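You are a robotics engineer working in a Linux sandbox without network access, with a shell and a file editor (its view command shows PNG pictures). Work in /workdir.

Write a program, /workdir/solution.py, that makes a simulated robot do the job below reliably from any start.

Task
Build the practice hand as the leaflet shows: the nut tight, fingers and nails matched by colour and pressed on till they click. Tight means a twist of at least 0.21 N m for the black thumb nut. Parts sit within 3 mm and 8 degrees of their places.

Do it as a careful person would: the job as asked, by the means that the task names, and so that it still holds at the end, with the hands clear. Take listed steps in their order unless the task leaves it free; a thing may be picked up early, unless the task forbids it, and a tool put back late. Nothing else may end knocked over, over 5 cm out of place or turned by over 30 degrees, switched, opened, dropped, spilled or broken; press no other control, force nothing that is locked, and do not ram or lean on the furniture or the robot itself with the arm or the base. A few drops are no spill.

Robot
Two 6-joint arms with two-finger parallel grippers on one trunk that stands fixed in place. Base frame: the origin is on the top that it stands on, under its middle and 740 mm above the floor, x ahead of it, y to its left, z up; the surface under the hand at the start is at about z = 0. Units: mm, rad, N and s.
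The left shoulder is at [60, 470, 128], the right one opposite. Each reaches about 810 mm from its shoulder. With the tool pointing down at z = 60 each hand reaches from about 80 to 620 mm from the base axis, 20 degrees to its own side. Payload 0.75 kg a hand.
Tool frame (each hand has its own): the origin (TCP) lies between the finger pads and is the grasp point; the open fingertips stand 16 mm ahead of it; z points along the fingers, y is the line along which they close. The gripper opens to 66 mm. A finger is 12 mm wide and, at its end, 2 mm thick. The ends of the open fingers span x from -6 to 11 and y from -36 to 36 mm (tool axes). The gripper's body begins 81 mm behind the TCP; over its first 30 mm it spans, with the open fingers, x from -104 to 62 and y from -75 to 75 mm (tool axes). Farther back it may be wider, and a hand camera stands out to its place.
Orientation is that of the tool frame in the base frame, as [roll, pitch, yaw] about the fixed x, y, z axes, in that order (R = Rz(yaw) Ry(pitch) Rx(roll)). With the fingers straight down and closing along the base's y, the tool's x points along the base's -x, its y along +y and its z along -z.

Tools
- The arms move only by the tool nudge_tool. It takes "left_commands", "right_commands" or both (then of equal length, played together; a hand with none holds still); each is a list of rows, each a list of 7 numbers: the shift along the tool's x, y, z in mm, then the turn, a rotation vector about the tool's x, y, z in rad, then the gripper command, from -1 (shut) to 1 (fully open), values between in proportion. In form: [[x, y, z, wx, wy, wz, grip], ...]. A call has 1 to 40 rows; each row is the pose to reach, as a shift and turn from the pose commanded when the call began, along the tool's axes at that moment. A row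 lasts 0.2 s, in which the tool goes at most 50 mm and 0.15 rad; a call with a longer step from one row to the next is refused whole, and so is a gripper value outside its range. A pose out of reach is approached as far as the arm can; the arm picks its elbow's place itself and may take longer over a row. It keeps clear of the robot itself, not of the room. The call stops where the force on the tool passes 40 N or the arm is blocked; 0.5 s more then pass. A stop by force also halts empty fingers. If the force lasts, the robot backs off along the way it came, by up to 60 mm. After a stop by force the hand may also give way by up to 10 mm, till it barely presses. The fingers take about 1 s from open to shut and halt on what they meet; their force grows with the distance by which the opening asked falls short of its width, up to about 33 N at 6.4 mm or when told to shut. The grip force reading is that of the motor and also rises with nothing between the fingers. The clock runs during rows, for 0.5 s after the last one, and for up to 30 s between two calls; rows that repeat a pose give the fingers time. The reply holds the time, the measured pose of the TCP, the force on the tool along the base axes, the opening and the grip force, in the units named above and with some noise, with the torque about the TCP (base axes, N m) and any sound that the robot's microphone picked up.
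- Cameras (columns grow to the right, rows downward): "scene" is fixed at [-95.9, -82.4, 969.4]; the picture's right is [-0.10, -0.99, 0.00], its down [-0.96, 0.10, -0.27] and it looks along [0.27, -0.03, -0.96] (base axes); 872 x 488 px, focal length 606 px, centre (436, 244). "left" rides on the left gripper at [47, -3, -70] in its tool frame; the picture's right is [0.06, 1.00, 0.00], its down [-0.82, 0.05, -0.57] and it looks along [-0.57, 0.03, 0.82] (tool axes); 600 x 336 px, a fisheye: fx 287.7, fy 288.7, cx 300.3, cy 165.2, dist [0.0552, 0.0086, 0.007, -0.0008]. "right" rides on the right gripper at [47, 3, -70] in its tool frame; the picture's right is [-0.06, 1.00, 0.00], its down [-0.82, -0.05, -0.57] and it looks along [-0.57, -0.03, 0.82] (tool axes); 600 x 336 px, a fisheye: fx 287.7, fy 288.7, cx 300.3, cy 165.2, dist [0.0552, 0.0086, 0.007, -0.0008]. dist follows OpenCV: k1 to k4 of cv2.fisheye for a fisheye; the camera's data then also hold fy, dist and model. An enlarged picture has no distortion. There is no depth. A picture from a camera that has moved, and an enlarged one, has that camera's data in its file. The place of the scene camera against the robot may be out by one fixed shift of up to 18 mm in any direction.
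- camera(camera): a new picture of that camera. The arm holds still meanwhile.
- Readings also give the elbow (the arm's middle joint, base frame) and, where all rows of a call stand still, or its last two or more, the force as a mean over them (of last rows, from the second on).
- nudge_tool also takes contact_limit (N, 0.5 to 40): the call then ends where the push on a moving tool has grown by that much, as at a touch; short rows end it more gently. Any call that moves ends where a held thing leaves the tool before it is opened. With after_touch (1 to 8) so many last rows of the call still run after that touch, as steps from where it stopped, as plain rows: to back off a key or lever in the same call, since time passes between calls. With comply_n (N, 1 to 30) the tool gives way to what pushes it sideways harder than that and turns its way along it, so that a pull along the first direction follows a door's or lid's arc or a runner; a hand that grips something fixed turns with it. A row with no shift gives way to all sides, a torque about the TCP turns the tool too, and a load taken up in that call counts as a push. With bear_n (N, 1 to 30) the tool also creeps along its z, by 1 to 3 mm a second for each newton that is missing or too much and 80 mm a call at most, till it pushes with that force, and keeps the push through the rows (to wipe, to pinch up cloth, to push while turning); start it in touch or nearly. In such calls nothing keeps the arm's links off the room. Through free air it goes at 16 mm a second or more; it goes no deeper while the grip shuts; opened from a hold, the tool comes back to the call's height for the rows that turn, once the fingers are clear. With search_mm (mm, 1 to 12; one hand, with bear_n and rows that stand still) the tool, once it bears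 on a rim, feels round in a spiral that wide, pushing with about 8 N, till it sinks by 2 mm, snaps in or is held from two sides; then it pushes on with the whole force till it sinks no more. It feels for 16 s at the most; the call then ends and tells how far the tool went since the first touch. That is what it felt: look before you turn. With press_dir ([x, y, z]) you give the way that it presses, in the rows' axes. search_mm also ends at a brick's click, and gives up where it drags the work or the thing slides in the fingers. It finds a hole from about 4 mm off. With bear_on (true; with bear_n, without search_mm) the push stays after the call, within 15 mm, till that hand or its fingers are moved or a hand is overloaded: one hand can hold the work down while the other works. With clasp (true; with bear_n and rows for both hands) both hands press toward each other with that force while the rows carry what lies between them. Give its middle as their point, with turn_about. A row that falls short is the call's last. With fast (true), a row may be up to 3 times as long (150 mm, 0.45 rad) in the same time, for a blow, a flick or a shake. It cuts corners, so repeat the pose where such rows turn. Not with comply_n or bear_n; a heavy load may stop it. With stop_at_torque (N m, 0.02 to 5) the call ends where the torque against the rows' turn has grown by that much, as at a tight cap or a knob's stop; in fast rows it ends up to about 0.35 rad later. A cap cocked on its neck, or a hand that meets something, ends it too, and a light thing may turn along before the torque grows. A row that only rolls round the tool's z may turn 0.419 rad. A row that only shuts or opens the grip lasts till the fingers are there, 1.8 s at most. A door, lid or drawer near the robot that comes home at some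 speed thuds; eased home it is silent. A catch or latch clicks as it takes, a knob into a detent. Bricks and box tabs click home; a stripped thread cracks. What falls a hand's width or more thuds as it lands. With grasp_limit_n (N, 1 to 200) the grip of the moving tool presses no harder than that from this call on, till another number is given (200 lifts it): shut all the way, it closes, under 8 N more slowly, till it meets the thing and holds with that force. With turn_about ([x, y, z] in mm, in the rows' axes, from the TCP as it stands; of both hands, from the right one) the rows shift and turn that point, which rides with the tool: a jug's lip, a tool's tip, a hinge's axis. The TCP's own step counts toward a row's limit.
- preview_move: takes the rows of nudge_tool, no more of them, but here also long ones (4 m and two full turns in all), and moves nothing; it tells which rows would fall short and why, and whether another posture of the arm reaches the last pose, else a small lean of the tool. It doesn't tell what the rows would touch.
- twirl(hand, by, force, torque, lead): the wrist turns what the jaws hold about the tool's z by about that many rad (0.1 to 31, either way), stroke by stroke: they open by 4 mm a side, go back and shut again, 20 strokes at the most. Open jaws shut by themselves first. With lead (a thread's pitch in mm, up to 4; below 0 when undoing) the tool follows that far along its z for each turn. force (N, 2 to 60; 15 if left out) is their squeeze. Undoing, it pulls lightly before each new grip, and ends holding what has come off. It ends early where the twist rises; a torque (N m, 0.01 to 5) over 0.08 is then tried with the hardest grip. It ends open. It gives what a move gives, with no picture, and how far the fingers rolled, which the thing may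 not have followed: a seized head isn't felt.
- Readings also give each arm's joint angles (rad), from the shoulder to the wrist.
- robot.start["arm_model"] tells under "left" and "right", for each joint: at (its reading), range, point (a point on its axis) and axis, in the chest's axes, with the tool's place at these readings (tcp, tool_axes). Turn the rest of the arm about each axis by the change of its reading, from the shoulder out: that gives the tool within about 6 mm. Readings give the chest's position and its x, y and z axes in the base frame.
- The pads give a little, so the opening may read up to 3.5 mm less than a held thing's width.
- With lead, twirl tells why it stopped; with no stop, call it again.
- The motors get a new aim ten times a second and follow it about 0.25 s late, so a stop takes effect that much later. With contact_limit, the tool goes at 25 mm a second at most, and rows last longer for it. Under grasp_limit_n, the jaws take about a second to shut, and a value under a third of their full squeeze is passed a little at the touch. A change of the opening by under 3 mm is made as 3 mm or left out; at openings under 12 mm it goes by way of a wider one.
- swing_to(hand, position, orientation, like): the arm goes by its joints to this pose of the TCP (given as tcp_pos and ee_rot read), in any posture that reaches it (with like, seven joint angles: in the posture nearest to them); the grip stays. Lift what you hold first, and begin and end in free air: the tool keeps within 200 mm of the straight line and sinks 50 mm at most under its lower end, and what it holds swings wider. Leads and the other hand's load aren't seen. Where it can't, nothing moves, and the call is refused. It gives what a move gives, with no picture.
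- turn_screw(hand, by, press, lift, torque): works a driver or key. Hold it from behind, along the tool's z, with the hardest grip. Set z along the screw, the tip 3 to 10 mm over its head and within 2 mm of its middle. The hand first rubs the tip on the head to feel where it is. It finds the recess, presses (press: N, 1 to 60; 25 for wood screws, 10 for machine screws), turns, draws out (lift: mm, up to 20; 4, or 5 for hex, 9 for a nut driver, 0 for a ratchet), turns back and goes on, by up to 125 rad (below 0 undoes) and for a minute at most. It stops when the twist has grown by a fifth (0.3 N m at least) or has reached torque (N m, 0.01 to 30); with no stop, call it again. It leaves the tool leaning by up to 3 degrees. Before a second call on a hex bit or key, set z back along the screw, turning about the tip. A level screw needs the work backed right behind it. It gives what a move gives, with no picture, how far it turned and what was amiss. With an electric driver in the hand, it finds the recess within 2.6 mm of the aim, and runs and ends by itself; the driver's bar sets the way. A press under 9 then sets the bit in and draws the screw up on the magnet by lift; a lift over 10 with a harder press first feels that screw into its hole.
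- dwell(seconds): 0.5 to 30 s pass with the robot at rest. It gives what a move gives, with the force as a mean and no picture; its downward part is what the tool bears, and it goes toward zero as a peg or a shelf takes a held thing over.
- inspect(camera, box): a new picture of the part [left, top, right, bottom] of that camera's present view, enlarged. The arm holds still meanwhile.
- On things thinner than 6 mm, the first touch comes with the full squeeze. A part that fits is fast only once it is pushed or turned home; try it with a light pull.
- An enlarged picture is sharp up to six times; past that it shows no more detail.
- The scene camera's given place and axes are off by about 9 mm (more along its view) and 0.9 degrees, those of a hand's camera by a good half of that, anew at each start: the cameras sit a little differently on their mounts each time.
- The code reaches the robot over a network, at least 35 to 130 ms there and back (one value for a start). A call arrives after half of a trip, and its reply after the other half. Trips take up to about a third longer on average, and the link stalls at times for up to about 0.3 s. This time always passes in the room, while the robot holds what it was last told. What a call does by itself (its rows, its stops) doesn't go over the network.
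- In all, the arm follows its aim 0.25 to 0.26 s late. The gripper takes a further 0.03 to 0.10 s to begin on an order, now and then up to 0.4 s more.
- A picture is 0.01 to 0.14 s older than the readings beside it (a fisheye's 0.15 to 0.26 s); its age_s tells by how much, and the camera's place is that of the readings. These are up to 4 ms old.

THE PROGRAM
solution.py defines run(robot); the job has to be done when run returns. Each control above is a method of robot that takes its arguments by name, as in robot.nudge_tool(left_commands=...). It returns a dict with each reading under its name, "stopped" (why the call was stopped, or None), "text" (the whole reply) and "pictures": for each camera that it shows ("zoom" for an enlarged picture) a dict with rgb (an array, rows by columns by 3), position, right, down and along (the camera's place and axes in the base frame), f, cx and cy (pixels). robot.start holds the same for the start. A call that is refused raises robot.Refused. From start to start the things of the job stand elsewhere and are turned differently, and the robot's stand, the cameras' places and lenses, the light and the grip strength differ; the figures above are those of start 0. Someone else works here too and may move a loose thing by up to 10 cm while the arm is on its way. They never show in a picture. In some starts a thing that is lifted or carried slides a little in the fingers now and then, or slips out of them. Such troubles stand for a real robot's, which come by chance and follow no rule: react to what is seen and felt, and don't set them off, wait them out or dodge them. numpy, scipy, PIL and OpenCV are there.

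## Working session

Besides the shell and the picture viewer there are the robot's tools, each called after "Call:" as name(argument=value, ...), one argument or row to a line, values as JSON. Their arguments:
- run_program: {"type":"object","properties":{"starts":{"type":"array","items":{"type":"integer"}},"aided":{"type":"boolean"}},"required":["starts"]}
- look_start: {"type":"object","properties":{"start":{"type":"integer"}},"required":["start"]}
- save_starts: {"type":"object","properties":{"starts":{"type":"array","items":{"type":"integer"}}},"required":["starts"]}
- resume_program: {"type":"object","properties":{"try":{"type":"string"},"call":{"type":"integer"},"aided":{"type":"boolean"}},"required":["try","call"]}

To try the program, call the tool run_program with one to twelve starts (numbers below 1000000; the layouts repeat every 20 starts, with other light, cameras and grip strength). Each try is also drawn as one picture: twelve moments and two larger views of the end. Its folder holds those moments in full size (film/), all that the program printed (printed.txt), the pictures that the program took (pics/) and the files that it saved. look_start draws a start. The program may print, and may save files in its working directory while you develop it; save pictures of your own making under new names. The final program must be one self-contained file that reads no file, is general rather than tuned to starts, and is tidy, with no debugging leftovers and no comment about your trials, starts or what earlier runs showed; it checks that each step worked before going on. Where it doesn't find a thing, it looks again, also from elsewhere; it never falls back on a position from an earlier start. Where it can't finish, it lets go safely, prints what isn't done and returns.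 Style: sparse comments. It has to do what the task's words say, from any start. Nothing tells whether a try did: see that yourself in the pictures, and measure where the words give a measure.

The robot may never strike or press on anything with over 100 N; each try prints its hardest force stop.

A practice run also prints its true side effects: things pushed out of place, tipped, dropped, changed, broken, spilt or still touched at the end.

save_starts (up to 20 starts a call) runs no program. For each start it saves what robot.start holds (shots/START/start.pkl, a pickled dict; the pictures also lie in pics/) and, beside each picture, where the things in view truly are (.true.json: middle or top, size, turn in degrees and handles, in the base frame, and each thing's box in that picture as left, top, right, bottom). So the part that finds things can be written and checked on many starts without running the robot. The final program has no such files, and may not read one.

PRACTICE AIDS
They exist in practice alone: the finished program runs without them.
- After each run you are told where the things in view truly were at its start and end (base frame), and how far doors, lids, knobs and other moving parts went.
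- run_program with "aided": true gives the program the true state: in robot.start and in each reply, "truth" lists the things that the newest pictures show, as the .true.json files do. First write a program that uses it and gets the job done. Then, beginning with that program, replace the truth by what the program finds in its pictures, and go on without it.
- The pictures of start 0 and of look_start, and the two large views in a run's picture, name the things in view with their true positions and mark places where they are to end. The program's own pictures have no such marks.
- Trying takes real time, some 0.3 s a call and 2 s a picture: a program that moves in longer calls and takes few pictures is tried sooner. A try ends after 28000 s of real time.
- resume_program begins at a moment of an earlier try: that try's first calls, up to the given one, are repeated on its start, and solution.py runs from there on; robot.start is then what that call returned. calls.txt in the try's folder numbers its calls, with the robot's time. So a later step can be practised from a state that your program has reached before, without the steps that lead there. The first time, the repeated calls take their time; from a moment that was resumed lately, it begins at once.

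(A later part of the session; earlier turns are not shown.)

```bash
cd /workdir/src; cat parts.py dbg.py t_lean.py
```

```text
# ---------------------------------------------------------------- the parts (mm, each in its own frame)

DARK, LIGHT, SKIN, ROSY, NONE = (1 / 3,) * 3, (-1 / 3,) * 3, (-.6, 0, .6), (-1, 2, -1), (0, 0, 0)
TONES = {"blue": (.6, 0, -.6), "green": (.5, -.7, .2), "yellow": (0, -.7, .7), "orange": (-.6, 0, .6),
         "pink": (-.5, 1, -.5)}
HUES = dict(zip(TONES, (208, 105, 60, 22, 330)))
PEGS = {c: flat(x, y, 0, a * DEG) for c, (x, y, a) in zip(TONES, (
    (-47.1, 48, 122), (-106.5, 35.35, 156), (-113.25, 12.1, 172), (-113.25, -12.1, 188), (-106.5, -35.35, 204)))}
SLOT_AT = dict(zip(TONES, (38, 54, 63, 57, 40)))
FINGER_WIDTH = dict(zip(TONES, (18.3, 16.7, 16.7, 16.3, 15.1)))
POSTS = ((-86, 20, 37.7), (-86, -20, 37.7), (-66.7, 79.4, 41.7), (-154.9, 56.9, 41.7), (-174.5, 20.8, 41.7),
         (-168.6, -19.85, 41.7), (-142.1, -51.2, 41.7))
PIN, BOARD_TOP, PLATE_TOP, WASHER_RAIL, NAIL_STAND = -37, 8, 18, 16, 22
STUD_TOP, NUT_SEAT, THREAD, PITCH = 80, 62, 7.5, 1.25
AXIS = np.array([0, 0, 8.3])
ROLLS = [turned(rx(a * DEG), AXIS) for a in (0, 90, 180, 270)]


class Part:
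    """features: what is fitted; probes, marks: what is searched for; keys: features that must match;
    period: the turn after which it looks the same; width, opening, leeway: of the jaws, to hold, take and let go of it;
    home: its place in its parent's frame; rise: how far over that it first meets stud, peg or slot."""

    def __init__(self, name, features, probes, marks, keys, period=360, width=0, parent=None, home=None, rise=0, colour=None):
        self.name, self.features, self.probes, self.marks = name, features, np.vstack(probes), marks
        self.keys, self.period, self.width = keys, period * DEG, width
        self.opening, self.leeway = min(width + 14, 66), width + (7.5 if colour else 12)
        self.parent, self.home, self.rise, self.colour = parent, home, rise, colour
        V = np.vstack([f.verts for f in features])
        self.hull = V[ConvexHull(V).vertices]
        self.middle = (V.min(0) + V.max(0)) / 2
        self.size = np.linalg.norm(V - self.middle, axis=1).max()

    def match(self, result):
        return np.prod([result.share(*key.split()) for key in self.keys]) ** (1 / len(self.keys))


def hole(x, z, r, tone=DARK, blend=0.):
    return Feature("hole", ring(x, 0, z, r), tone, False, 1, blend=blend, bore=r)


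def make_plate():
    edge = rect(-84.5, 0, 17.6, 235, 190, 19.8)
    F = [Feature("edge", prism(edge, BOARD_TOP), DARK, step=4, sigma=.15)]
    for x, y, z in POSTS:
        F += [Feature("post", prism(ring(x, y, z - .5, 4.5, 20), 16), DARK, step=2, sigma=.15,
                      keep=lambda P, z=z: (P[:, 2] > 19) & (P[:, 2] < z - 2)),
              Feature("top", ring(x, y, z, 3.5, 20), LIGHT, False, 2, .2)]
    for x, top, dark, r in ((0, STUD_TOP, 52, 3), (PIN, 61, 48, 2.4)):
        F += [Feature("post", prism(ring(x, 0, top - 1, 4, 20), 16), DARK, step=2, sigma=.15,
                      keep=lambda P, z=dark: (P[:, 2] > 19) & (P[:, 2] < z)),
              Feature("stud" if x == 0 else "pin", ring(x, 0, top, r), LIGHT, False, .6)]
    return Part("plate", F, [probes(rect(-84.5, 0, 14, 235, 190, 20), gap, DARK, 36) for gap in (5, 14)], [],
                ["edge", "post top"])


def make_block():
    pink = TONES["pink"]
    F = [Feature("edge", prism(rect(0, 0, 19.9, 73.8, 45.8), .1), pink, step=2)]
    F += [hole(x, 20, 4.6) for x in (-18.5, 18.5)]
    P = [probes(rect(0, 0, 13, 74, 46), 6, pink, 24, 2)] + [probes(ring(x, 0, 20, 4.6), 2.5, DARK, 6) for x in (-18.5, 18.5)]
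    return Part("pink block", F, P, [((18.5, 0, 20), 4.6, DARK), ((0, 0, 16), 29, pink)], ["edge", "hole"],
                180, 46, PLATE, shift(PIN / 2, 0, PLATE_TOP), 62)


def make_palm():
    back = [section(x, w, 0, h, .12, y) for x, y, w, h in
            ((-10, 0, 55, 22), (-55, -2.3, 73.4, 17.5), (-90, -.3, 80.4, 16.9), (-98, 0, 67, 16.8), (-103.3, 0, 23.6, 16.5))]
    wrist = [section(20.7, 35, 3.3, 18.7, .12), section(15.7, 48.3, 0, 22, .12), section(-12, 50.4, 0, 22, .12)]
    F = [hole(0, 22, 4.55), hole(PIN, 22, 4.55),
         Feature("edge", np.vstack(wrist), SKIN, step=2, sigma=.4, keep=lambda P: P[:, 0] > -3),
         Feature("edge", np.vstack(back), SKIN, step=3, sigma=.4,
                 keep=lambda P: (P[:, 0] < -57) | ((P[:, 1] < 0) & (P[:, 0] < -14))),
         Feature("ball", prism(np.array([[-50, 30, 0], [-31, 44, 0], [-8, 25, 0], [-30, 10, 0]]), 18))]
    P = [probes(ring(x, 0, 22, 4.5), 2.5, DARK, 6, 1.5) for x in (0, PIN)]
    for c, T in PEGS.items():
        peg = np.vstack([rect(0, 0, 10.7, 6.4, 3.5, .2, 2), prism(rect(0, 0, 10.2, 7.4, 4.5, .6, 2), 3.7)])
        F += [Feature("peg", peg, TONES[c], step=.8, keep=lambda P: P[:, 2] > 4.7).moved(T),
              Feature("tab", prism(rect(-.2, 0, 3.7, 24, 12.6, .8, 2), 0), SKIN, sigma=.2, keep=lambda P: P[:, 0] > 0).moved(T)]
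        P.append(probes(apply(T, rect(0, 0, 8, 8, 6)), 2.5, TONES[c], 6))
    return Part("palm", F, P, [((x, 0, 22), 4.5, DARK) for x in (0, PIN)], ["hole", "peg"],
                360, 50, PLATE, shift(z=38), 42)


def make_washer():
    F = [Feature("edge", prism(ring(0, 0, 2, 11, 36), 0), NONE, step=1.2, blend=1),
         hole(0, 2, 4.3, NONE, 1)]
    P = [probes(ring(0, 0, 2, r), 2, NONE, n, blend=1) for r, n in ((11, 12), (4.3, 8))]
    return Part("washer", F, P, [((0, 0, 2), r, tone) for r in (11, 4.3) for tone in (LIGHT, DARK)], ["edge", "hole"],
                0, 22, PLATE, shift(z=60), 20)


def make_leaning():
    """The washer on its rim, where little shows but that grey band against the palm."""
    rim, steel = ring(0, 0, 1, 11)[6:19], TONES["blue"]
    F = [Feature("edge", WASHER.features[0].verts, np.multiply(steel, .5), step=1.2, blend=.8)]
    P = [np.c_[rim, rim + [0, 0, z], np.tile([*steel, .3, 1 / len(rim)], (len(rim), 1))] for z in (-2.5, 2.5)]
    return Part(WASHER.name, F, P + [WASHER.probes[:12]], [], ["edge"], 0, WASHER.width)


def make_nut():
    F = [Feature("edge", prism(ring(0, 0, 15, 15, 12), 5), np.multiply(DARK, .5), blend=.6),
         Feature("face", ring(0, 0, 15, 15, 12), NONE, False, 2, blend=1),
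         hole(0, 15, 4.3, np.multiply(DARK, .5), .8), Feature("hub", prism(ring(0, 0, 5, 8, 12), 0))]
    P = [probes(ring(0, 0, 10.5, 15.3), 5, DARK, 16, 2), probes(ring(0, 0, 15, 4.3), 2, DARK, 8)]
    return Part("thumb nut", F, P, [((0, 0, 10.5), 15.3, DARK)], ["edge", "hole"],
                30, 29, PLATE, shift(z=NUT_SEAT + THREAD), STUD_TOP - NUT_SEAT - THREAD)


def make_finger(c):
    s, w = SLOT_AT[c], FINGER_WIDTH[c]
    body = [section(x, k * w, z0, z1, .66) for x, k, z0, z1 in
            ((-8.6, .75, 2.1, 14.8), (-6.1, 1, 0, 16.6), (s / 2, 1.02, 0, 16.3), (s - 10, .95, 0, 14.3))]
    tip = [section(s + x, k * w, z0, z1, .66) for x, k, z0, z1 in
           ((-12, .95, 0, 12), (4, .94, 0, 12), (8.5, .83, .7, 11.3), (11.7, .43, 3.5, 9.2))]
    F = [Feature("dot", ring(0, 0, 16.8, 3.95), np.multiply(TONES[c], .7), False, 1, blend=.4),
         Feature("slot", rect(s, 0, 12, 8.58, 4.55), DARK, False, 1, blend=.3),
         Feature("edge", np.vstack(body), SKIN, sigma=.3, keep=lambda P: P[:, 0] < s - 12),
         Feature("edge", np.vstack(tip), SKIN, sigma=.3, keep=lambda P: P[:, 0] > s - 6)]
    P = [probes(ring(0, 0, 16.8, 4), 2, TONES[c], 8), probes(rect(s, 0, 12, 8.4, 4.4), 2, np.multiply(DARK, .5), 8, blend=.7),
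         probes(rect(s / 2 + 1.5, 0, 9, s + 21, w + 1, 6), 3.5, SKIN, 16)]
    return Part(c + " finger", F, P, [((0, 0, 16.8), 4, TONES[c]), ((s, 0, 12), 3.2, DARK)], ["dot slot", "edge"],
                360, w, PALM, shift(z=4) @ PEGS[c], 6.7, c)


def make_rolled(finger):
    """A finger on its side or back, where little shows but its outline and the orange hue of its skin."""
    s, tone = SLOT_AT[finger.colour], np.add(SKIN, ROSY) * .6
    F = [Feature("edge", f.verts, tone, sigma=.3, keep=f.keep, blend=.5) if f.solid else f for f in finger.features]
    F.append(Feature("slot", rect(0, 0, 0, 8.4, 5)[::-1], DARK, False, 1))
    P = [probes(rect(s / 2 + 1.5, 0, AXIS[2], s + 21, 16, 6), 3, tone, 28, blend=.2)]
    ends = [(AXIS + [x, 0, 0], 9, np.dot((1, .6, .5), (ROSY, SKIN, LIGHT))) for x in (0, s + 3)]
    return Part(finger.name, F, P, ends, ["edge dot slot"], 360, 16.5, colour="orange")


def make_nail(finger):
    c, V, a = finger.colour, [], np.linspace(0, np.pi, 15)
    for x in (0, .15, .5, 1, 1.7, 2.5, 3.7, 5, 6.5, 8, 10, 12, 14, 17, 29.4):
        wide, high = ((1 - (1 - min(x / r, 1)) ** e + 1e-4) ** (1 / e) for r, e in ((17, 2.36), (20, 3.3)))
        y = (8 - .015 * max(x - 13, 0)) * wide * np.sign(np.cos(a)) * np.abs(np.cos(a)) ** .75
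        z = 5.6 * high * np.abs(np.sin(a)) ** 1.6
        V.append(np.c_[x - 8.8 + .23 * z * (x > 29), y, z])
    V = np.vstack(V)
    rim = V[ConvexHull(V[:, :2]).vertices] * [1, 1, 0] + [0, 0, 2]
    return Part(c + " nail", [Feature("edge", V, np.multiply(TONES[c], .6), step=1, blend=.5)],
                [probes(rim, gap, TONES[c], 20) for gap in (1.5, 3)], [((6, 0, 3), 12, TONES[c])], ["edge"],
                360, 15.8, finger, shift(SLOT_AT[c], 0, 12), 6, c)


def jaws(width, tone=DARK):
    """The gripper as its own camera sees it, in the tool's frame."""
    tip = [[x, y, 17] for x in (-2.54, 7.63) for y in (0, 1.65)]
    end = [[x, y, -13] for x in (-12.87, 13.51) for y in (2.9, 15.14)]
    wedge = tip + [np.multiply(b, 2) - a for a, b in zip(tip, end)]
    root = [[x, y, z] for x in (-28, 26) for y in (7, 44) for z in (-30, -80)]
    F = [Feature("rail", prism(rect(-42, 0, -76, 124, 200), -110))]
    for side in (-1, 1):
        a, b, c = ((np.array(V, float) + [0, width / 2 - .1, 0]) * [1, side, 1] for V in (tip + end, wedge, root))
        F += [Feature("jaw%d" % side, a, tone, step=.7, keep=lambda P: P[:, 2] > -8)] if tone else \
            [Feature("jaw", b), Feature("jaw", c)]
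    return F


PLATE = make_plate()
BLOCK, PALM, WASHER, NUT = make_block(), make_palm(), make_washer(), make_nut()
FINGERS = [make_finger(c) for c in TONES]
NAILS = [make_nail(f) for f in FINGERS]
ROLLED = {WASHER: make_leaning(), **{f: make_rolled(f) for f in FINGERS}}
ORDER = [BLOCK, PALM, WASHER, NUT] + FINGERS + NAILS




import pickle, time, os, traceback
class Rec:
    def __init__(s, robot):
        s.r, s.start, s.Refused, s.log, s.n = robot, robot.start, robot.Refused, [], 0
        s.log.append(('start', {}, {k: v for k, v in robot.start.items() if k != 'pictures'}))
        s.log[0][2]['pictures'] = {k: {a: b for a, b in p.items() if a != 'rgb'} for k, p in robot.start['pictures'].items()}
        s.pics = 0; REC[:] = [s]
    def __getattr__(s, name):
        def call(**k):
            s.n += 1
            try: r = getattr(s.r, name)(**k)
            except s.Refused as e:
                note('REFUSED', s.n, name, str(e)[:200]); s.log.append((name, k, str(e))); raise
            o = {a: b for a, b in r.items() if a != 'pictures'}
            if r.get('pictures'):
                s.pics += 1
                o['pictures'] = {a: dict({c: d for c, d in p.items() if c != 'rgb'}, n=s.pics) for a, p in r['pictures'].items()}
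            s.log.append((name, k, o))
            if r.get('stopped'): note('STOP', s.n, name, r['stopped'][:110])
            odd = [l for l in r['text'].split('\n') if name not in ('inspect', 'camera') and not 'every row' in l and not l.startswith(('t:', 'left_', 'right_', 'chest')) and 'joints allow' not in l and not l.startswith(('stops so far', 'stopped in row'))]
            if odd: note('  #', s.n, name, ' / '.join(odd)[:400])
            return r
        return call
    def save(s): pickle.dump(s.log, open('log.pkl', 'wb'))
REC, T0 = [], time.time()
np.set_printoptions(precision=2, suppress=True, linewidth=200, legacy='1.25')
ALL = [PLATE] + ORDER; BY = {p.name: p for p in ALL}
def checkpoint(job, tag):
    n = job.robot.n + getattr(job, 'n0', 0)
    st = dict(arms={a.name: {k: v for k, v in vars(a).items() if k not in ('robot', 'lens', 'reply', 'load')} for a in job.arms},
              load={a.name: a.load and a.load.name for a in job.arms}, todo=[p.name for p in job.todo], dropped=[p.name for p in job.dropped],
              scene_cam=job.scene_cam, at={p.name: T for p, T in job.at.items()}, built={p.name: T for p, T in job.built.items()},
              scene_lens=dict(job.scene_lens), lens={a.name: {k: v for k, v in a.lens.items() if k != 'rgb'} for a in job.arms}, n=n)
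    st['scene_lens']['rgb'] = st['scene_lens']['rgb'][:, :, :0]
    pickle.dump(st, open(f'st_{tag}.pkl', 'wb')); note(f'== {tag} call {n} cpu {time.process_time():.0f} wall {time.time() - T0:.0f}', *[a.bias for a in job.arms])
def restore(robot, path):
    st = pickle.load(open(path, 'rb'))
    robot.start = dict(robot.start, pictures=dict(st['lens'], scene=st['scene_lens']))
    for a in st['arms']:
        if a + '_tcp_pos' not in robot.start:
            robot.start.update({k: v for k, v in robot.r.dwell(seconds=.5).items() if k != 'pictures'}); robot.n += 1
    job = Job(robot); job.n0 = st['n']; job.scene_cam = st['scene_cam']
    for a in job.arms: vars(a).update(st['arms'][a.name]); a.load = BY.get(st.get('load', {}).get(a.name))
    job.at = {BY[k]: v for k, v in st['at'].items()}; job.built = {BY[k]: v for k, v in st['built'].items()}
    job.todo = [BY[k] for k in st['todo']] if 'todo' in st else [p for p in ORDER if p not in job.built]
    job.dropped = {BY[k] for k in st.get('dropped', ())}
    return job
VIEWS = [0]
def show(view, things, tag):
    ims = []
    for pic in view.pictures[:3]:
        im = np.ascontiguousarray(np.clip(np.exp(pic.log) - 12, 0, 255).astype(np.uint8))
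        for feats, T in things:
            S = sample_edges(view, feats, T, .4); p = pic.project(apply(inv(view.cam) @ T, S[:, :3]))
            for q in p[pic.shows(p, 0)]: cv2.circle(im, (int(q[0] * 16), int(q[1] * 16)), 16, (0, 255, 255), -1, cv2.LINE_AA, 4)
        ims.append(im)
    VIEWS[0] += 1; os.makedirs('ov', exist_ok=True)
    cv2.imwrite(f'ov/{VIEWS[0]:03d}_{tag.replace(" ", "_")}.jpg', np.hstack(ims)[:, :, ::-1], [1, 80]); return VIEWS[0]
def u6(T): return untwist(T) / np.repeat([1, DEG], 3)
def note(*a): print(*a, file=open('notes.txt', 'a'))
_refind, _search = refind, search
def refind(view, feats, T, sigma, pivot=(0, 0, 0), *a, **k):
    r = _refind(view, feats, T, sigma, pivot, *a, **k)
    name = next((p.name for p in ALL + list(ROLLED.values()) if p.features is feats), 'asm'); n = show(view, [(feats, r.T)], name)
    note(f'  ov{n} {name} {r.share():.2f} d', u6(inv(T @ shift(*pivot)) @ r.T @ shift(*pivot)), ' '.join(f'{x} {r.count(x)}/{(r.names == x).sum()}' for x in dict.fromkeys(r.names)))
    return r
def search(view, part, area, floor, *a, **k):
    r = _search(view, part, area, floor, *a, **k)
    n = show(view, [(part.features, r.T)] if r else [], part.name) if view.pictures[0].size[0] == 600 else '-'
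    col = r and part in FINGERS and colour_at(view, apply(r.T, ring(0, 0, 16.8, 2, 8)))
    note(f'  ov{n} search {part.name}{" rolled" * (part in ROLLED.values())} floor {floor:.0f}', r and (apply(r.T, part.middle), round(yaw_of(r.T) / DEG, 1), round(tilt_of(r.T) / DEG, 1), round(np.arctan2(r.T[2, 1], r.T[2, 2]) / DEG), round(part.match(r), 2), col))
    return r
def spy(cls, name, after, before=None):
    f = getattr(cls, name) if cls else globals()[name]
    def g(*a, **k):
        n = REC[0].n
        if before: before(*a, **k)
        try: r = f(*a, **k)
        except Exception as e:
            if name in ('fetch', 'insert', 'measure_parent', 'get_ready', 'build'): note('EXC', name, repr(e), 'call', REC[0].n, 'tips', [x.tip for x in a[0].arms])
            if name in ('get_ready', 'build') and not isinstance(e, Trouble): print(traceback.format_exc()[-900:])
            raise
        if after: after(r, REC[0].n - n, *a, **k)
        return r
    setattr(cls, name, g) if cls else globals().update({name: g})
spy(Arm, 'settle', lambda ok, n, s, T, point=TIP, *a, **k: note('  settle', ok, n, np.array(s.miss(T, point)), logr(s.tool[:3, :3] @ T[:3, :3].T) / DEG, (s.slack * 1000).round().astype(int).tolist()))
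spy(Arm, 'sink', lambda ok, n, s, *a, **k: note('    sink', s.tip, s.force, s.width))
spy(Job, 'lower', lambda r, n, s, arm, *a: note('  lower', round(r, 1), arm.force))
spy(Job, 'fetch', lambda r, n, s, part: note('picked', part.name, s.busy.name, 'width', s.busy.width, 'tip in part', apply(inv(s.busy.held), TIP), 'tilt', round(tilt_of(DOWN @ s.busy.held) / DEG, 1), 'camera x', round(inv(s.busy.held)[0, 0], 2)))
spy(Job, 'pick', lambda r, n, s, arm, part, grip: (not r or roll_of(part, s.at[part])) and note('pick', r, part.name, arm.width, 'roll', roll_of(part, s.at[part]) / DEG, 'tool tilt', tilt_of(arm.tool @ DOWN) / DEG))
spy(Job, 'roll_over', lambda r, n, s, arm, part: note('rolled', part.name, u6(inv(s.at[PLATE]) @ s.at[part])))
spy(Job, 'measure_hand', lambda r, n, s: note('hand skew', round(r[0] / DEG, 2), 'worst', round(r[1], 1), np.array([apply(inv(PALM.home @ p.parent.home @ p.home) @ s.built[p], p.middle)[1] for p in NAILS]), 'torque', s.right.torque[2], s.left.torque[2]))
spy(Job, 'pinch', lambda r, n, s, part, place: note('pinched', part.name, r.name, r.width))
spy(Job, 'straighten', None, lambda s: checkpoint(s, 'straighten'))
spy(Job, 'descend', lambda r, n, s, arm, T: note('  descend', np.array(arm.miss(T))))
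spy(Job, 'offset', lambda r, n, s, arm, part, *a: note('offset', part.name, r is not None and r / np.repeat([1, DEG], 3), 'clicked', arm.clicked))
spy(Job, 'press', lambda r, n, s, part, place, f: note('pressed', part.name, r, 'place', (s.at[PLATE] @ place)[:3, 3]))
spy(Arm, 'push', lambda ok, n, s, d, *a: note('    push', round(d, 1), s.tip, s.force, s.width))
spy(Job, 'plug', lambda r, n, s, arm, seat, point, home, *a: note('plug', r, u6(inv(s.at[PLATE] @ home) @ arm.tool @ arm.held)))
spy(Job, 'plug', None, lambda s, arm, seat, point, home, *a: CUR.update(seat=seat, point=point, R=(s.at[PLATE] @ home)[:3, :3]))
CUR = {}
spy(Arm, 'creep', lambda ok, n, s, d: CUR and s.load and s.load.colour and note('  touch', CUR['R'].T @ (apply(s.tool, CUR['point']) - apply(CUR['seat'], CUR['point'])), s.force[2]))
spy(Job, 'grip_nut', lambda r, n, s, arm, o: note('  nut', u6(s.built[NUT])[2:5], arm.width, s.at[PLATE][:2, 3]))
spy(Job, 'tighten', lambda r, n, s, arm, f: note('tighten', r, 'friction', f, np.array([l[2]['right_torque'][2] for l in REC[0].log[-n:]])))
spy(Job, 'put_on', None, lambda s, part: checkpoint(s, part.name.replace(' ', '_')))
spy(Job, 'choose_grip', lambda r, n, s, arm, part: r[0] > -3 and note('  grip', arm.name, round(r[0], 2), u6(r[1])[:3], round(tilt_of(r[1] @ DOWN) / DEG), r[2]))
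spy(Job, 'screw_down', None, lambda s, arm: checkpoint(s, 'screw'))
spy(Job, 'finish', None, lambda s: checkpoint(s, 'end'))
spy(Job, 'find_plate', lambda r, n, s: note('plate', u6(s.at[PLATE])))
spy(Job, 'put_back', None, lambda s, arm: arm.load and note('put_back', arm.load.name, u6(arm.grasp @ arm.held)))
spy(None, 'calibrate_joints', lambda r, n, arm, *a: note('  calibrated', arm.name, round(r, 1), arm.offset / DEG, arm.mount[:3, 3]))
for _n in ('insert', 'measure_parent', 'get_ready', 'build'): spy(Job, _n, None)
_run = run
def run(robot):
    robot = Rec(robot)
    try: globals().get('test', _run)(robot)
    finally: robot.save()
def test(robot):
    job = restore(robot, '/workdir/runs/058_start28/st_washer.pkl')
    a = job.left; a.take(robot.start); a.aim = a.q + a.slack.mean(0); a.adrift = True; a.grip = 34 / 33 - 1; a.squeeze = 15
    job.dropped.add(WASHER); job.at[WASHER] = job.at[PLATE] @ shift(z=77)
    print(job.put_on(WASHER))
    job.finish()
```

```bash
cd /workdir/src; cat find.py geo.py
```

```text
# ---------------------------------------------------------------- finding things

GOOD, FAIR, POOR = .6, .48, .35


def outline_probes(view, feats, T, gap, most=90):
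    S = sample_edges(view, feats, T, 1.5)
    S = S[np.abs(S[:, 6:9]).sum(1) > 0]
    S = S[np.isfinite(view.colours(apply(T, S[:, :3]))[:, 0])]
    S = S[::len(S) // most + 1]
    out = gap * unit(np.cross(S[:, 3:6], S[:, :3] - (inv(T) @ view.cam)[:3, 3]))
    return np.c_[S[:, :3] - out, S[:, :3] + out, S[:, 6:9], np.zeros(len(S)), 1 / np.sqrt(S[:, 10])]


def refind(view, feats, T, sigma, pivot=(0, 0, 0), match=Fit.share, gap=1.5):
    """Fits a thing known to be near T; where that matches badly, from other starting poses too."""
    best = fit(view, feats, T, sigma, min(max(sigma[:2]) * 1.3, 3), pivot=pivot)
    if match(best) < .85:
        rows = outline_probes(view, feats, T, gap)
        if len(rows) > 8:
            poses = T @ scatter(sigma, 3000, pivot)
            for k in best_poses(view, rows, poses, 3, 2 * gap):
                U = polish(view, rows, poses[k], np.multiply(sigma, .3), pivot)
                best = max(best, fit(view, feats, U, sigma, 1.5, T, pivot), key=match)
    return best


def levelled(T, about):
    return pose(rz(yaw_of(T)), apply(T, about) - rz(yaw_of(T)) @ about)


def fit_lying(view, part, T, reach=2.5):
    """Fits a part that lies free; it counts as level unless a tilt explains the picture better."""
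    loose = fit(view, part.features, T, (8, 8, 5, 7, 7, 10), reach, pivot=part.middle)
    if tilt_of(loose.T) > 25 * DEG and part.match(loose) > GOOD:
        return loose
    level = fit(view, part.features, levelled(loose.T, part.middle), (8, 8, 3, .4, .4, 10), 2, pivot=part.middle)
    tilted = tilt_of(loose.T) > 3 * DEG and loose.count() > 1.06 * level.count()
    return loose if tilted or part.match(loose) > part.match(level) + .1 else level


def colour_at(view, P):
    rgb = np.exp(view.colours(P)) - 12
    rgb = rgb[np.isfinite(rgb[:, 0])]
    hue = np.angle((rgb @ np.exp(2j * np.pi / 3 * np.arange(3))).sum())
    return min(HUES, key=lambda c: abs(wrap(HUES[c] * DEG - hue)))


def footprint(part, T):
    """Discs, as (middle, radius), that cover a part."""
    length, width, _ = np.ptp(part.hull, axis=0) / 2
    return [(apply(T, part.middle + [x, 0, 0]), width + 4) for x in np.linspace(-1, 1, 7) * (length - width)]


def clear_of(P, discs):
    return np.all([np.ones(len(P), bool)] + [np.linalg.norm((P - middle)[:, :2], axis=1) > r for middle, r in discs], 0)


def search(view, part, area, floor, avoid=()):
    """The best match of a part within area (x0, x1, y0, y1) and clear of the discs to avoid, or None."""
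    yaws = np.arange(0, part.period or 1e-3, min(2.2 / part.size, 10 * DEG))
    tilts = [np.eye(3)]
    if part in FINGERS or part in ROLLED.values():
        tilts += [ry(a * DEG) for a in (-21, -11, 11, 21)]
    if part is NUT:
        tilts += [rotv(36 * DEG * d) for d in ring(0, 0, 0, 1, 12)]
    if part in NAILS and floor != NAIL_STAND:
        tilts += [ry(20 * DEG)]
    turns = np.array([rz(a) @ R for a in yaws for R in tilts])
    poses, most = [], max(int((area[1] - area[0]) / 14), 3)
    for point, radius, tone in part.marks:
        spots = round_spots(view, area, floor + point[2], radius, tone)
        for spot in spots[clear_of(spots, avoid)][:most]:
            T = np.tile(np.eye(4), (len(turns), 1, 1))
            T[:, :3, :3], T[:, :3, 3] = turns, spot - turns @ point
            poses.append(T)
    if not poses:
        return None
    poses = np.concatenate(poses)
    poses = poses[clear_of(poses[:, :3, :3] @ part.middle + poses[:, :3, 3], avoid)]
    best, best_score = None, 0
    for n, k in enumerate(best_poses(view, part.probes, poses, 14, 8) if len(poses) else ()):
        if n > 3 and best and part.match(best) > .75:
            break
        T = polish(view, part.probes, poses[k], (1.2, 1.2, 2, 2.5, 2.5, 80 / part.size), part.middle)
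        if contrast(view, part.probes, T[None])[0] < .8 * best_score:
            continue
        for roll in ROLLS[1:] if part in ROLLED.values() else ROLLS[:1]:
            result = fit_lying(view, part, T @ roll)
            score, match = contrast(view, part.probes, (result.T @ inv(roll))[None])[0], part.match(result)
            if match > .45 and score > .2 and score * match > best_score \
                    and (not part.colour or colour_at(view, apply(result.T, ring(*part.marks[0][0], 2.5, 12))) == part.colour):
                best, best_score = result, score * match
    return best


def search_leaning(view, seat):
    """The best match of a washer that has missed its seat and leans on the stud, or None."""
    kind, found = ROLLED[WASHER], []
    poses = np.array([seat @ spun(a) @ pose(ry(t), (4 + 21 * np.cos(t), y, 0)) @ shift(-11)
                      for a in range(0, 360, 8) for t in np.arange(40, 91, 5) * DEG for y in range(-6, 7, 2)])
    for k in best_poses(view, kind.probes, poses, 6, 4):
        T = polish(view, kind.probes, poses[k], (1.2, 1.2, 1.2, 4, 4, 4), kind.middle)
        result = fit(view, kind.features, T, (2, 2, 2, 5, 5, .1), 1.5, pivot=kind.middle)
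        if result.share() > GOOD and contrast(view, kind.probes, result.T[None])[0] > .45:
            found.append(result)
    return max(found, key=Fit.share, default=None)


def search_plate(view, poses):
    found = []
    for k in best_poses(view, PLATE.probes, poses, 4, 15):
        T = polish(view, PLATE.probes, poses[k], (5, 5, 5, 1.5, 1.5, 2), PLATE.middle)
        found.append(fit(view, PLATE.features, T, (20, 20, 20, 4, 4, 5), 7, pivot=PLATE.middle))
        if PLATE.match(found[-1]) > .8:
            break
    return max(found, key=PLATE.match)


def ball(point, radius):
    return np.asarray(point, float) + radius * np.vstack([np.eye(3), -np.eye(3), ring(0, 0, 0, 1, 4, np.pi / 4)])


def around(part, T, margin):
    return (apply(T, part.hull)[:, None] + ball((0, 0, 0), margin)).reshape(-1, 3)


def calibrate_camera(arm):
    """Finds where the hand's camera truly sits, from the outline of the jaws."""
    view = arm.look(apply(arm.tool, np.vstack([ball((0, s * (arm.width / 2 + 3), 8), 20) for s in (-1, 1)])))
    view, feats = View(view.pictures, arm.given_mount), jaws(arm.width)
    rows = outline_probes(view, feats, np.eye(4), 1.)
    grid = np.mgrid[-16:16.1:1, -16:16.1:1, -16:16.1:4].reshape(3, -1).T
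    poses = np.array([shift(*d) for d in grid @ arm.given_mount[:3, :3].T])
    best = max((fit(view, feats, poses[k], (10, 10, 10, .3, .3, .3), 1.5, pivot=TIP)
                for k in best_poses(view, rows, poses, 3, 2)), key=Fit.count)
    if min(best.share("jaw-1"), best.share("jaw1")) < .75:
        return False
    arm.mount = inv(best.T) @ arm.given_mount
    return True


def calibrate_joints(arm, sightings, mount):
    """Fits the joints' zero errors and the arm's place to (motor angles, true camera pose) pairs; gives the misfit."""
    sigma = np.r_[25, 25, 1, np.multiply([.1, .1, 4, .01, 3, 3, 3, 3, 3], DEG), .1, .1, .1, np.full(3, .2 * DEG)]

    def model(x):
        x = x * sigma
        return arm.shoulder @ twist(x[:6]), x[6:12], twist(x[12:]) @ mount

    def misfit(x):
        base, offset, cam = model(x)
        errors = [untwist(cam @ inv(seen) @ base @ forward(q + offset)) for q, seen in sightings]
        return np.r_[np.ravel(errors / np.repeat([.7, .12 * DEG], 3)), x]

    result = least_squares(misfit, np.zeros(18), loss="soft_l1", f_scale=2)
    arm.base, arm.offset, arm.mount = model(result.x)
    return np.abs(result.fun[:-18]).max()


import re
import time

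import cv2
import numpy as np
from scipy.optimize import least_squares
from scipy.spatial import ConvexHull
from scipy.spatial.transform import Rotation as Rot

# ---------------------------------------------------------------- geometry

DEG = np.pi / 180


def rotv(v):
    return Rot.from_rotvec(v).as_matrix()


def logr(R):
    return Rot.from_matrix(R).as_rotvec()


def rx(a):
    return rotv([a, 0, 0])


def ry(a):
    return rotv([0, a, 0])


def rz(a):
    return rotv([0, 0, a])


def pose(R=np.eye(3), p=(0, 0, 0)):
    T = np.eye(4)
    T[:3, :3], T[:3, 3] = R, p
    return T


def shift(x=0., y=0., z=0.):
    return pose(p=(x, y, z))


def flat(x, y, z, yaw=0.):
    return pose(rz(yaw), (x, y, z))


def spun(degrees):
    return pose(rz(degrees * DEG))


def inv(T):
    return pose(T[:3, :3].T, -T[:3, :3].T @ T[:3, 3])


def apply(T, P):
    return np.asarray(P, float) @ T[:3, :3].T + T[:3, 3]


def twist(v):
    return pose(rotv(v[3:]), v[:3])


def untwist(T):
    return np.r_[T[:3, 3], logr(T[:3, :3])]


def yaw_of(T):
    return np.arctan2(T[1, 0] - T[0, 1], T[0, 0] + T[1, 1])


def tilt_of(T):
    return np.arccos(np.clip(T[2, 2], -1, 1))


def wrap(a):
    return (a + np.pi) % (2 * np.pi) - np.pi


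def norm(v):
    return float(np.linalg.norm(v))


def unit(v):
    v = np.asarray(v, float)
    return v / np.maximum(np.linalg.norm(v, axis=-1, keepdims=True), 1e-12)


def ring(x, y, z, r, n=24, phase=0.):
    a = phase + np.arange(n) * 2 * np.pi / n
    return np.c_[x + r * np.cos(a), y + r * np.sin(a), np.full(n, z)]


def rect(x, y, z, length, width, r=0., n=4):
    out = []
    for k, (sx, sy) in enumerate(((1, 1), (-1, 1), (-1, -1), (1, -1))):
        for a in (k + np.linspace(0, 1, n + 1 if r else 1)) * np.pi / 2:
            out.append([x + sx * (length / 2 - r) + r * np.cos(a), y + sy * (width / 2 - r) + r * np.sin(a), z])
    return np.array(out)


def prism(outline, z):
    return np.vstack([outline, np.c_[outline[:, :2], np.full(len(outline), z)]])


def section(x, width, z0, z1, power, y=0.):
    a = (np.arange(20) + .5) * np.pi / 10
    c, s = (np.sign(v) * np.abs(v) ** power for v in (np.cos(a), np.sin(a)))
    return np.c_[np.full(20, x), y + width / 2 * c, (z0 + z1) / 2 + (z1 - z0) / 2 * s]


def turned(R, about):
    return pose(R, np.asarray(about, float) - R @ about)
```

```bash
cd /workdir/runs; for r in 060_start*; do echo "== $r"; awk '/^== washer/{f=1} /^== thumb_nut/{f=0} f' $r/notes.txt | grep -E "^  settle|^picked|lower|EXC|put_back|^offset|descend|STOP" | cut -c1-110; done
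```

```text
== 060_start40
  settle True 3 [0.74 1.06] [-0.25 -0.02 -0.09] [[-6, -33, -7, -3, -6, -2], [2, -6, 4, 5, 6, 6]]
  descend [ 0.83 -0.01]
EXC fetch Trouble('the washer has shifted in the jaws') call 170 tips [array([242.42,  78.55,  38.88]), array(
put_back washer [ 5.7   0.06  0.13  0.63 -0.34  1.24]
  settle True 2 [0.78 0.58] [-0.13 -0.11 -0.2 ] [[-5, -31, -9, -2, -2, -5], [3, -3, 2, 6, 8, 4]]
  descend [0.66 0.38]
  settle True 3 [ 0.2  -0.53] [ 0.11  0.14 -0.11] [[-4, -31, -8, -2, -2, -4], [3, -4, 2, 6, 8, 5]]
  descend [0.48 0.52]
EXC fetch Trouble('the washer has shifted in the jaws') call 197 tips [array([244.89,  80.54,  39.67]), array(
put_back washer [ 3.59  0.08 -0.48 -0.16 -0.45  0.16]
  settle True 1 [ 0.45 -0.45] [-0.26  0.17  0.13] [[-5, -31, -8, -2, -2, -4], [1, -4, 2, 7, 8, 5]]
  descend [0.89 0.02]
  settle True 4 [0.75 1.08] [-0.02 -0.17  0.27] [[-4, -30, -9, -2, -5, -5], [2, -2, 1, 7, 6, 5]]
  descend [1.26 0.32]
picked washer left width 19.9 tip in part [ 0.56 -0.03  0.55] tilt 24.7 camera x 0.91
  settle True 2 [ 1.05 -0.64] [ 0.04 -0.07  0.25] [[-4, -37, -6, -2, -3, -4], [3, -14, 4, 6, 7, 2]]
EXC insert Trouble('the washer has shifted in the jaws') call 233 tips [array([329.94, -56.32,  84.07]), array
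put_back washer [ -1.49   0.09   1.31 -12.21 -25.76   1.3 ]
  settle True 2 [0.02 0.96] [-0.27 -0.04  0.03] [[-4, -32, -6, -2, -3, -4], [2, -6, 3, 6, 8, 2]]
  descend [1.45 0.54]
  settle True 2 [0.76 0.17] [-0.03  0.15 -0.04] [[-5, -29, -9, -1, 1, -8], [0, 0, 0, 8, 10, -1]]
  descend [ 0.8  -0.07]
picked washer left width 19.7 tip in part [-1.41 -0.01  0.54] tilt 24.7 camera x 0.91
  settle True 4 [0.78 2.33] [0.01 0.   0.22] [[-3, -36, -6, -2, -7, -4], [3, -12, 5, 6, 5, 2]]
  settle True 4 [0.2  1.36] [0.09 0.08 0.08] [[-4, -32, -12, -1, -3, -5], [2, -6, -1, 8, 7, 1]]
  lower -0.6 [-0.12 -7.36 17.57]
offset washer [ 0.19 -0.61  0.94  0.25  0.38  0.1 ] clicked False
== 060_start41
  settle True 3 [0.52 1.51] [-0.2   0.08 -0.37] [[-3, -29, -14, -1, -1, -4], [0, -1, -2, 3, 7, 2]]
  descend [0.87 0.26]
picked washer left width 21.2 tip in part [ 0.34 -0.01  0.73] tilt 24.8 camera x 0.91
  settle True 4 [ 0.67 -2.24] [ 0.25  0.28 -0.01] [[-3, -36, -11, 1, -4, -5], [0, -12, 1, 8, 6, 1]]
STOP 192 nudge_tool stopped in row 3 (left hand): the held thing left the tool; the commanded pose is now the 
EXC insert Slip('the washer slipped out') call 192 tips [array([318.86, -48.02,  91.41]), array([ 308.5 , -420
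  settle True 3 [0.56 0.68] [-0.19 -0.03 -0.05] [[-4, -27, -24, 2, 8, -3], [-1, 3, -15, 6, 16, 3]]
  descend [1.05 0.27]
STOP 212 nudge_tool stopped in row 4 (right hand): the held thing left the tool; the commanded pose is now the
EXC fetch Slip('the washer slipped out') call 212 tips [array([305.52, 420.4 , 235.16]), array([321.64, -51.89
  settle True 5 [0.37 1.25] [-0.01 -0.24  0.06] [[-1, -33, -15, -6, -2, -2], [4, -6, -6, 1, 5, 5]]
  descend [0.81 0.25]
STOP 247 nudge_tool stopped in row 5 (left hand): the held thing left the tool; the commanded pose is now the 
EXC fetch Slip('the washer slipped out') call 247 tips [array([321.67, -49.04,  84.06]), array([ 307.6 , -420.
  settle True 1 [0.56 0.94] [-0.33  0.07  0.18] [[-2, -44, -13, -4, -2, -1], [3, -12, -3, 2, 6, 6]]
  descend [1.07 0.34]
STOP 270 nudge_tool stopped in row 2 (left hand): the held thing left the tool; the commanded pose is now the 
EXC fetch Slip('the washer slipped out') call 270 tips [array([322.98, -53.47,  75.27]), array([ 307.6 , -420.
EXC fetch Trouble('the washer could not be picked up') call 511 tips [array([322.14, -52.55,  79.33]), array([
  settle True 4 [0.22 1.65] [-0.17  0.18  0.06] [[-2, -42, -18, 0, -1, -5], [1, -4, -4, 5, 7, 1]]
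  descend [ 0.76 -0.55]
  settle True 1 [ 0.4  -1.44] [ 0.16  0.   -0.01] [[-2, -41, -16, 0, -4, -4], [1, -4, -2, 4, 5, 2]]
  descend [ 0.93 -0.16]
STOP 677 nudge_tool stopped in row 5 (left hand): the held thing left the tool; the commanded pose is now the 
EXC fetch Slip('the washer slipped out') call 677 tips [array([322.67, -50.65,  85.83]), array([ 310.77, -420.
== 060_start42
  settle True 3 [0.32 0.98] [-0.14 -0.1  -0.19] [[-3, -30, -7, 0, -1, -10], [0, -3, 4, 7, 8, -2]]
  descend [ 0.67 -0.55]
picked washer left width 21.3 tip in part [ 0.79  0.   -0.18] tilt 24.9 camera x 0.91
  settle True 1 [ 0.02 -1.93] [0.21 0.27 0.1 ] [[-4, -33, -3, 1, -3, -11], [0, -8, 8, 9, 6, -3]]
  settle True 3 [ 0.2  -1.32] [ 0.3  -0.24  0.13] [[-3, -37, -7, -1, 0, -6], [1, -15, 3, 4, 8, 0]]
  lower 0.3 [  0.9  -11.32  16.89]
offset washer [ 0.15 -0.26  0.99 -0.06 -0.06 -0.07] clicked False
== 060_start43
  settle True 2 [0.66 2.01] [-0.21 -0.08 -0.22] [[-1, -30, -16, -2, -4, -1], [4, -3, 1, 3, 7, 6]]
  descend [ 1.59 -0.52]
EXC fetch Trouble('the washer has shifted in the jaws') call 140 tips [array([239.21,  95.94,  41.54]), array(
put_back washer [ 5.04 -0.03  0.47 -0.34 -0.29 -0.47]
  settle True 3 [0.23 0.27] [-0.13  0.02  0.04] [[-2, -29, -14, 0, -5, -5], [3, -2, 5, 6, 6, 4]]
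  descend [0.63 0.31]
  settle True 2 [ 0.77 -0.52] [ 0.2  -0.08 -0.14] [[-2, -30, -14, -1, -7, -5], [3, -3, 5, 5, 5, 4]]
  descend [ 0.47 -0.26]
picked washer left width 19.8 tip in part [-1.96 -0.04  0.13] tilt 25.1 camera x 0.91
  settle True 4 [ 0.56 -0.24] [ 0.09  0.13 -0.09] [[-2, -33, -14, 0, -2, -3], [3, -9, 0, 6, 8, 5]]
  settle True 4 [ 0.29 -2.22] [0.05 0.03 0.07] [[-3, -34, -15, 0, -2, -1], [3, -10, -2, 7, 8, 6]]
  lower -0.7 [ 1.29 -6.18  8.99]
offset washer [-0.   -0.39  0.72  0.12 -0.18 -0.02] clicked False
== 060_start44
  settle True 3 [0.51 0.47] [-0.38  0.02  0.01] [[-1, -29, -13, -5, -1, 0], [3, -3, 0, 4, 8, 10]]
  descend [0.29 0.54]
picked washer left width 21.1 tip in part [0.08 0.05 0.39] tilt 25.1 camera x 0.91
  settle True 1 [ 0.7  -1.27] [0.04 0.2  0.23] [[-1, -31, -13, -4, -3, 1], [3, -6, -1, 5, 7, 11]]
  settle True 7 [0.75 1.12] [-0.09 -0.16  0.07] [[0, -35, -15, -4, -3, 1], [4, -14, -5, 5, 7, 11]]
  lower -0.7 [-0.3  -3.31  8.76]
offset washer [ 0.29 -0.34  0.68 -0.06  0.42  0.05] clicked False
== 060_start45
  settle True 3 [ 0.37 -0.18] [ 0.23 -0.09 -0.11] [[-3, -32, -13, -2, -2, -5], [3, -3, -1, 5, 9, 2]]
  descend [ 0.23 -0.9 ]
picked washer left width 21.0 tip in part [ 0.49  0.03 -0.48] tilt 25.3 camera x 0.9
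  settle True 1 [ 0.36 -0.99] [-0.25  0.33  0.29] [[-4, -33, -14, 0, -2, -3], [3, -5, -1, 8, 9, 3]]
  settle True 2 [ 0.16 -1.05] [ 0.15  0.14 -0.02] [[-4, -35, -11, 1, -6, -6], [3, -8, 3, 9, 7, 1]]
  lower 0.3 [ 0.06 -7.23 16.53]
offset washer [ 0.24 -0.72  0.91 -0.   -0.   -0.16] clicked False
== 060_start46
  settle True 3 [0.76 1.96] [-0.15  0.02 -0.07] [[-2, -29, -16, -3, 0, -4], [3, 0, 0, 5, 8, 5]]
  descend [ 0.46 -0.36]
picked washer left width 21.1 tip in part [ 0.34  0.04 -0.  ] tilt 24.8 camera x 0.91
  settle True 2 [ 1.1  -2.19] [0.28 0.39 0.18] [[-2, -33, -9, -3, -2, -5], [2, -6, 2, 6, 7, 5]]
  settle True 4 [ 0.37 -1.64] [ 0.26 -0.16  0.  ] [[-2, -35, -14, -5, 1, -1], [3, -9, -5, 2, 9, 8]]
  lower -0.3 [ 0.43 -3.96  7.67]
offset washer [-0.15 -0.41  0.66  0.03 -0.02  0.13] clicked False
== 060_start47
  settle True 4 [0.43 0.28] [-0.09 -0.06  0.16] [[-2, -27, -13, -2, -4, 0], [2, 0, 1, 4, 6, 7]]
  descend [ 0.03 -0.09]
picked washer left width 20.9 tip in part [0.19 0.01 0.19] tilt 24.9 camera x 0.91
STOP 161 nudge_tool stopped in row 10 (left hand): the held thing left the tool; the commanded pose is now the
EXC insert Slip('the washer slipped out') call 161 tips [array([315.06, -38.08,  76.9 ]), array([ 307.47, -418
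offset washer False clicked False
offset washer False clicked False
  settle True 5 [ 0.65 -0.36] [0.36 0.17 0.01] [[-2, -46, -17, -4, -4, -3], [1, -14, -5, 1, 7, 4]]
  descend [ 1.33 -1.38]
  settle True 3 [0.52 1.48] [ 0.02 -0.18  0.27] [[-1, -35, -15, -5, 0, -2], [2, 4, -3, 0, 9, 5]]
  descend [1.74 0.39]
  settle True 2 [ 0.18 -1.22] [ 0.14 -0.09 -0.  ] [[-1, -36, -12, -6, -4, 0], [2, 1, 2, 0, 6, 9]]
  descend [1.   0.58]
picked washer left width 19.7 tip in part [-1.31  0.78  1.84] tilt 3.1 camera x -0.87
  settle True 5 [ 0.87 -0.66] [ 0.18 -0.07  0.08] [[-2, -51, -12, -3, -9, 0], [1, -7, 2, 1, 4, 9]]
  settle True 2 [0.21 0.28] [-0.   -0.04 -0.29] [[-2, -55, -8, -3, -10, -3], [2, -10, 8, 1, 3, 7]]
  lower -4.6 [ 12.75 -26.54   4.72]
offset washer [-0.27 -0.04  0.09  1.86  2.13  0.3 ] clicked False
== 060_start48
  settle True 3 [ 0.66 -1.07] [-0.17  0.11  0.08] [[-3, -35, -17, -3, -2, -8], [2, -9, -3, 4, 9, -2]]
  descend [ 1.57 -1.71]
picked washer right width 21.2 tip in part [-0.9  -0.01 -1.1 ] tilt 24.6 camera x 0.91
  settle True 2 [0.41 2.39] [ 0.32  0.12 -0.01] [[-3, -32, -13, -6, -7, -5], [1, -5, 3, 2, 6, 2]]
  settle True 2 [0.14 0.95] [0.   0.28 0.02] [[-3, -32, -12, -6, -8, -4], [3, -3, 5, 2, 6, 5]]
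  lower 1.3 [-3.62  2.25 21.24]
offset washer [ 0.36  0.52  0.64 -0.14  0.32  0.19] clicked False
== 060_start50
  settle True 1 [0.37 1.01] [-0.09 -0.    0.18] [[-1, -30, -10, -3, -7, 0], [3, -2, 3, 4, 5, 5]]
  descend [ 0.92 -0.2 ]
picked washer left width 21.2 tip in part [-0.22 -0.03  0.47] tilt 24.2 camera x 0.91
  settle True 1 [ 0.67 -2.15] [ 0.15  0.32 -0.23] [[-2, -31, -5, -1, -6, -4], [1, -4, 5, 7, 5, 3]]
  settle True 3 [0.35 0.19] [0.12 0.1  0.17] [[-2, -32, -7, -1, -5, -7], [1, -6, 3, 7, 6, 1]]
  lower -0.3 [ 0.1  -5.39 16.78]
offset washer [ 0.47  0.48  0.83 -0.15  0.42  0.16] clicked False
== 060_start51
  settle True 2 [0.63 0.76] [-0.09  0.29 -0.05] [[-5, -33, -8, -2, -2, -5], [2, -4, 3, 4, 5, 2]]
  descend [2.73 0.11]
picked washer left width 21.0 tip in part [ 2.68 -0.01 -0.01] tilt 24.7 camera x 0.91
  settle True 3 [ 0.99 -0.91] [ 0.12 -0.16  0.  ] [[-4, -40, -4, -2, -10, -6], [3, -17, 9, 5, 1, 1]]
  settle True 5 [ 0.62 -1.2 ] [ 0.23  0.17 -0.11] [[-6, -45, -6, -1, -6, -7], [2, -25, 6, 7, 3, 0]]
  lower -0.7 [  3.69 -12.91  10.56]
offset washer [ 0.43 -0.43  0.62 -0.08  0.21  0.11] clicked False
== 060_start79
  settle True 4 [ 0.81 -0.29] [ 0.05  0.19 -0.2 ] [[-7, -31, -14, -2, 3, -8], [-4, 1, -3, 4, 10, 1]]
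  descend [ 1.65 -0.45]
EXC fetch Trouble('the washer has shifted in the jaws') call 243 tips [array([245.14,  94.11,  40.81]), array(
put_back washer [ 4.84  0.02  0.09 -0.18 -0.54 -0.35]
  settle True 4 [0.55 0.59] [-0.02 -0.07 -0.21] [[-4, -30, -14, -1, 1, -8], [0, 3, -3, 6, 9, 1]]
  descend [0.46 0.26]
  settle True 2 [ 0.72 -0.11] [ 0.11  0.06 -0.14] [[-6, -31, -13, -1, 2, -8], [-2, 1, -2, 5, 9, 1]]
  descend [1.42 0.37]
picked washer left width 19.9 tip in part [-0.08 -0.02  0.5 ] tilt 24.8 camera x 0.91
  settle True 3 [ 0.73 -1.2 ] [0.18 0.19 0.08] [[-5, -34, -11, 1, -2, -5], [0, -4, -2, 8, 7, 2]]
  settle True 4 [ 0.33 -0.76] [-0.18  0.14 -0.09] [[-5, -34, -17, 0, 3, -4], [-1, -3, -8, 7, 11, 3]]
  lower -0.7 [ 0.87 -5.06 10.98]
offset washer [ 0.25 -0.58  1.04 -0.05  0.01  0.06] clicked False
```

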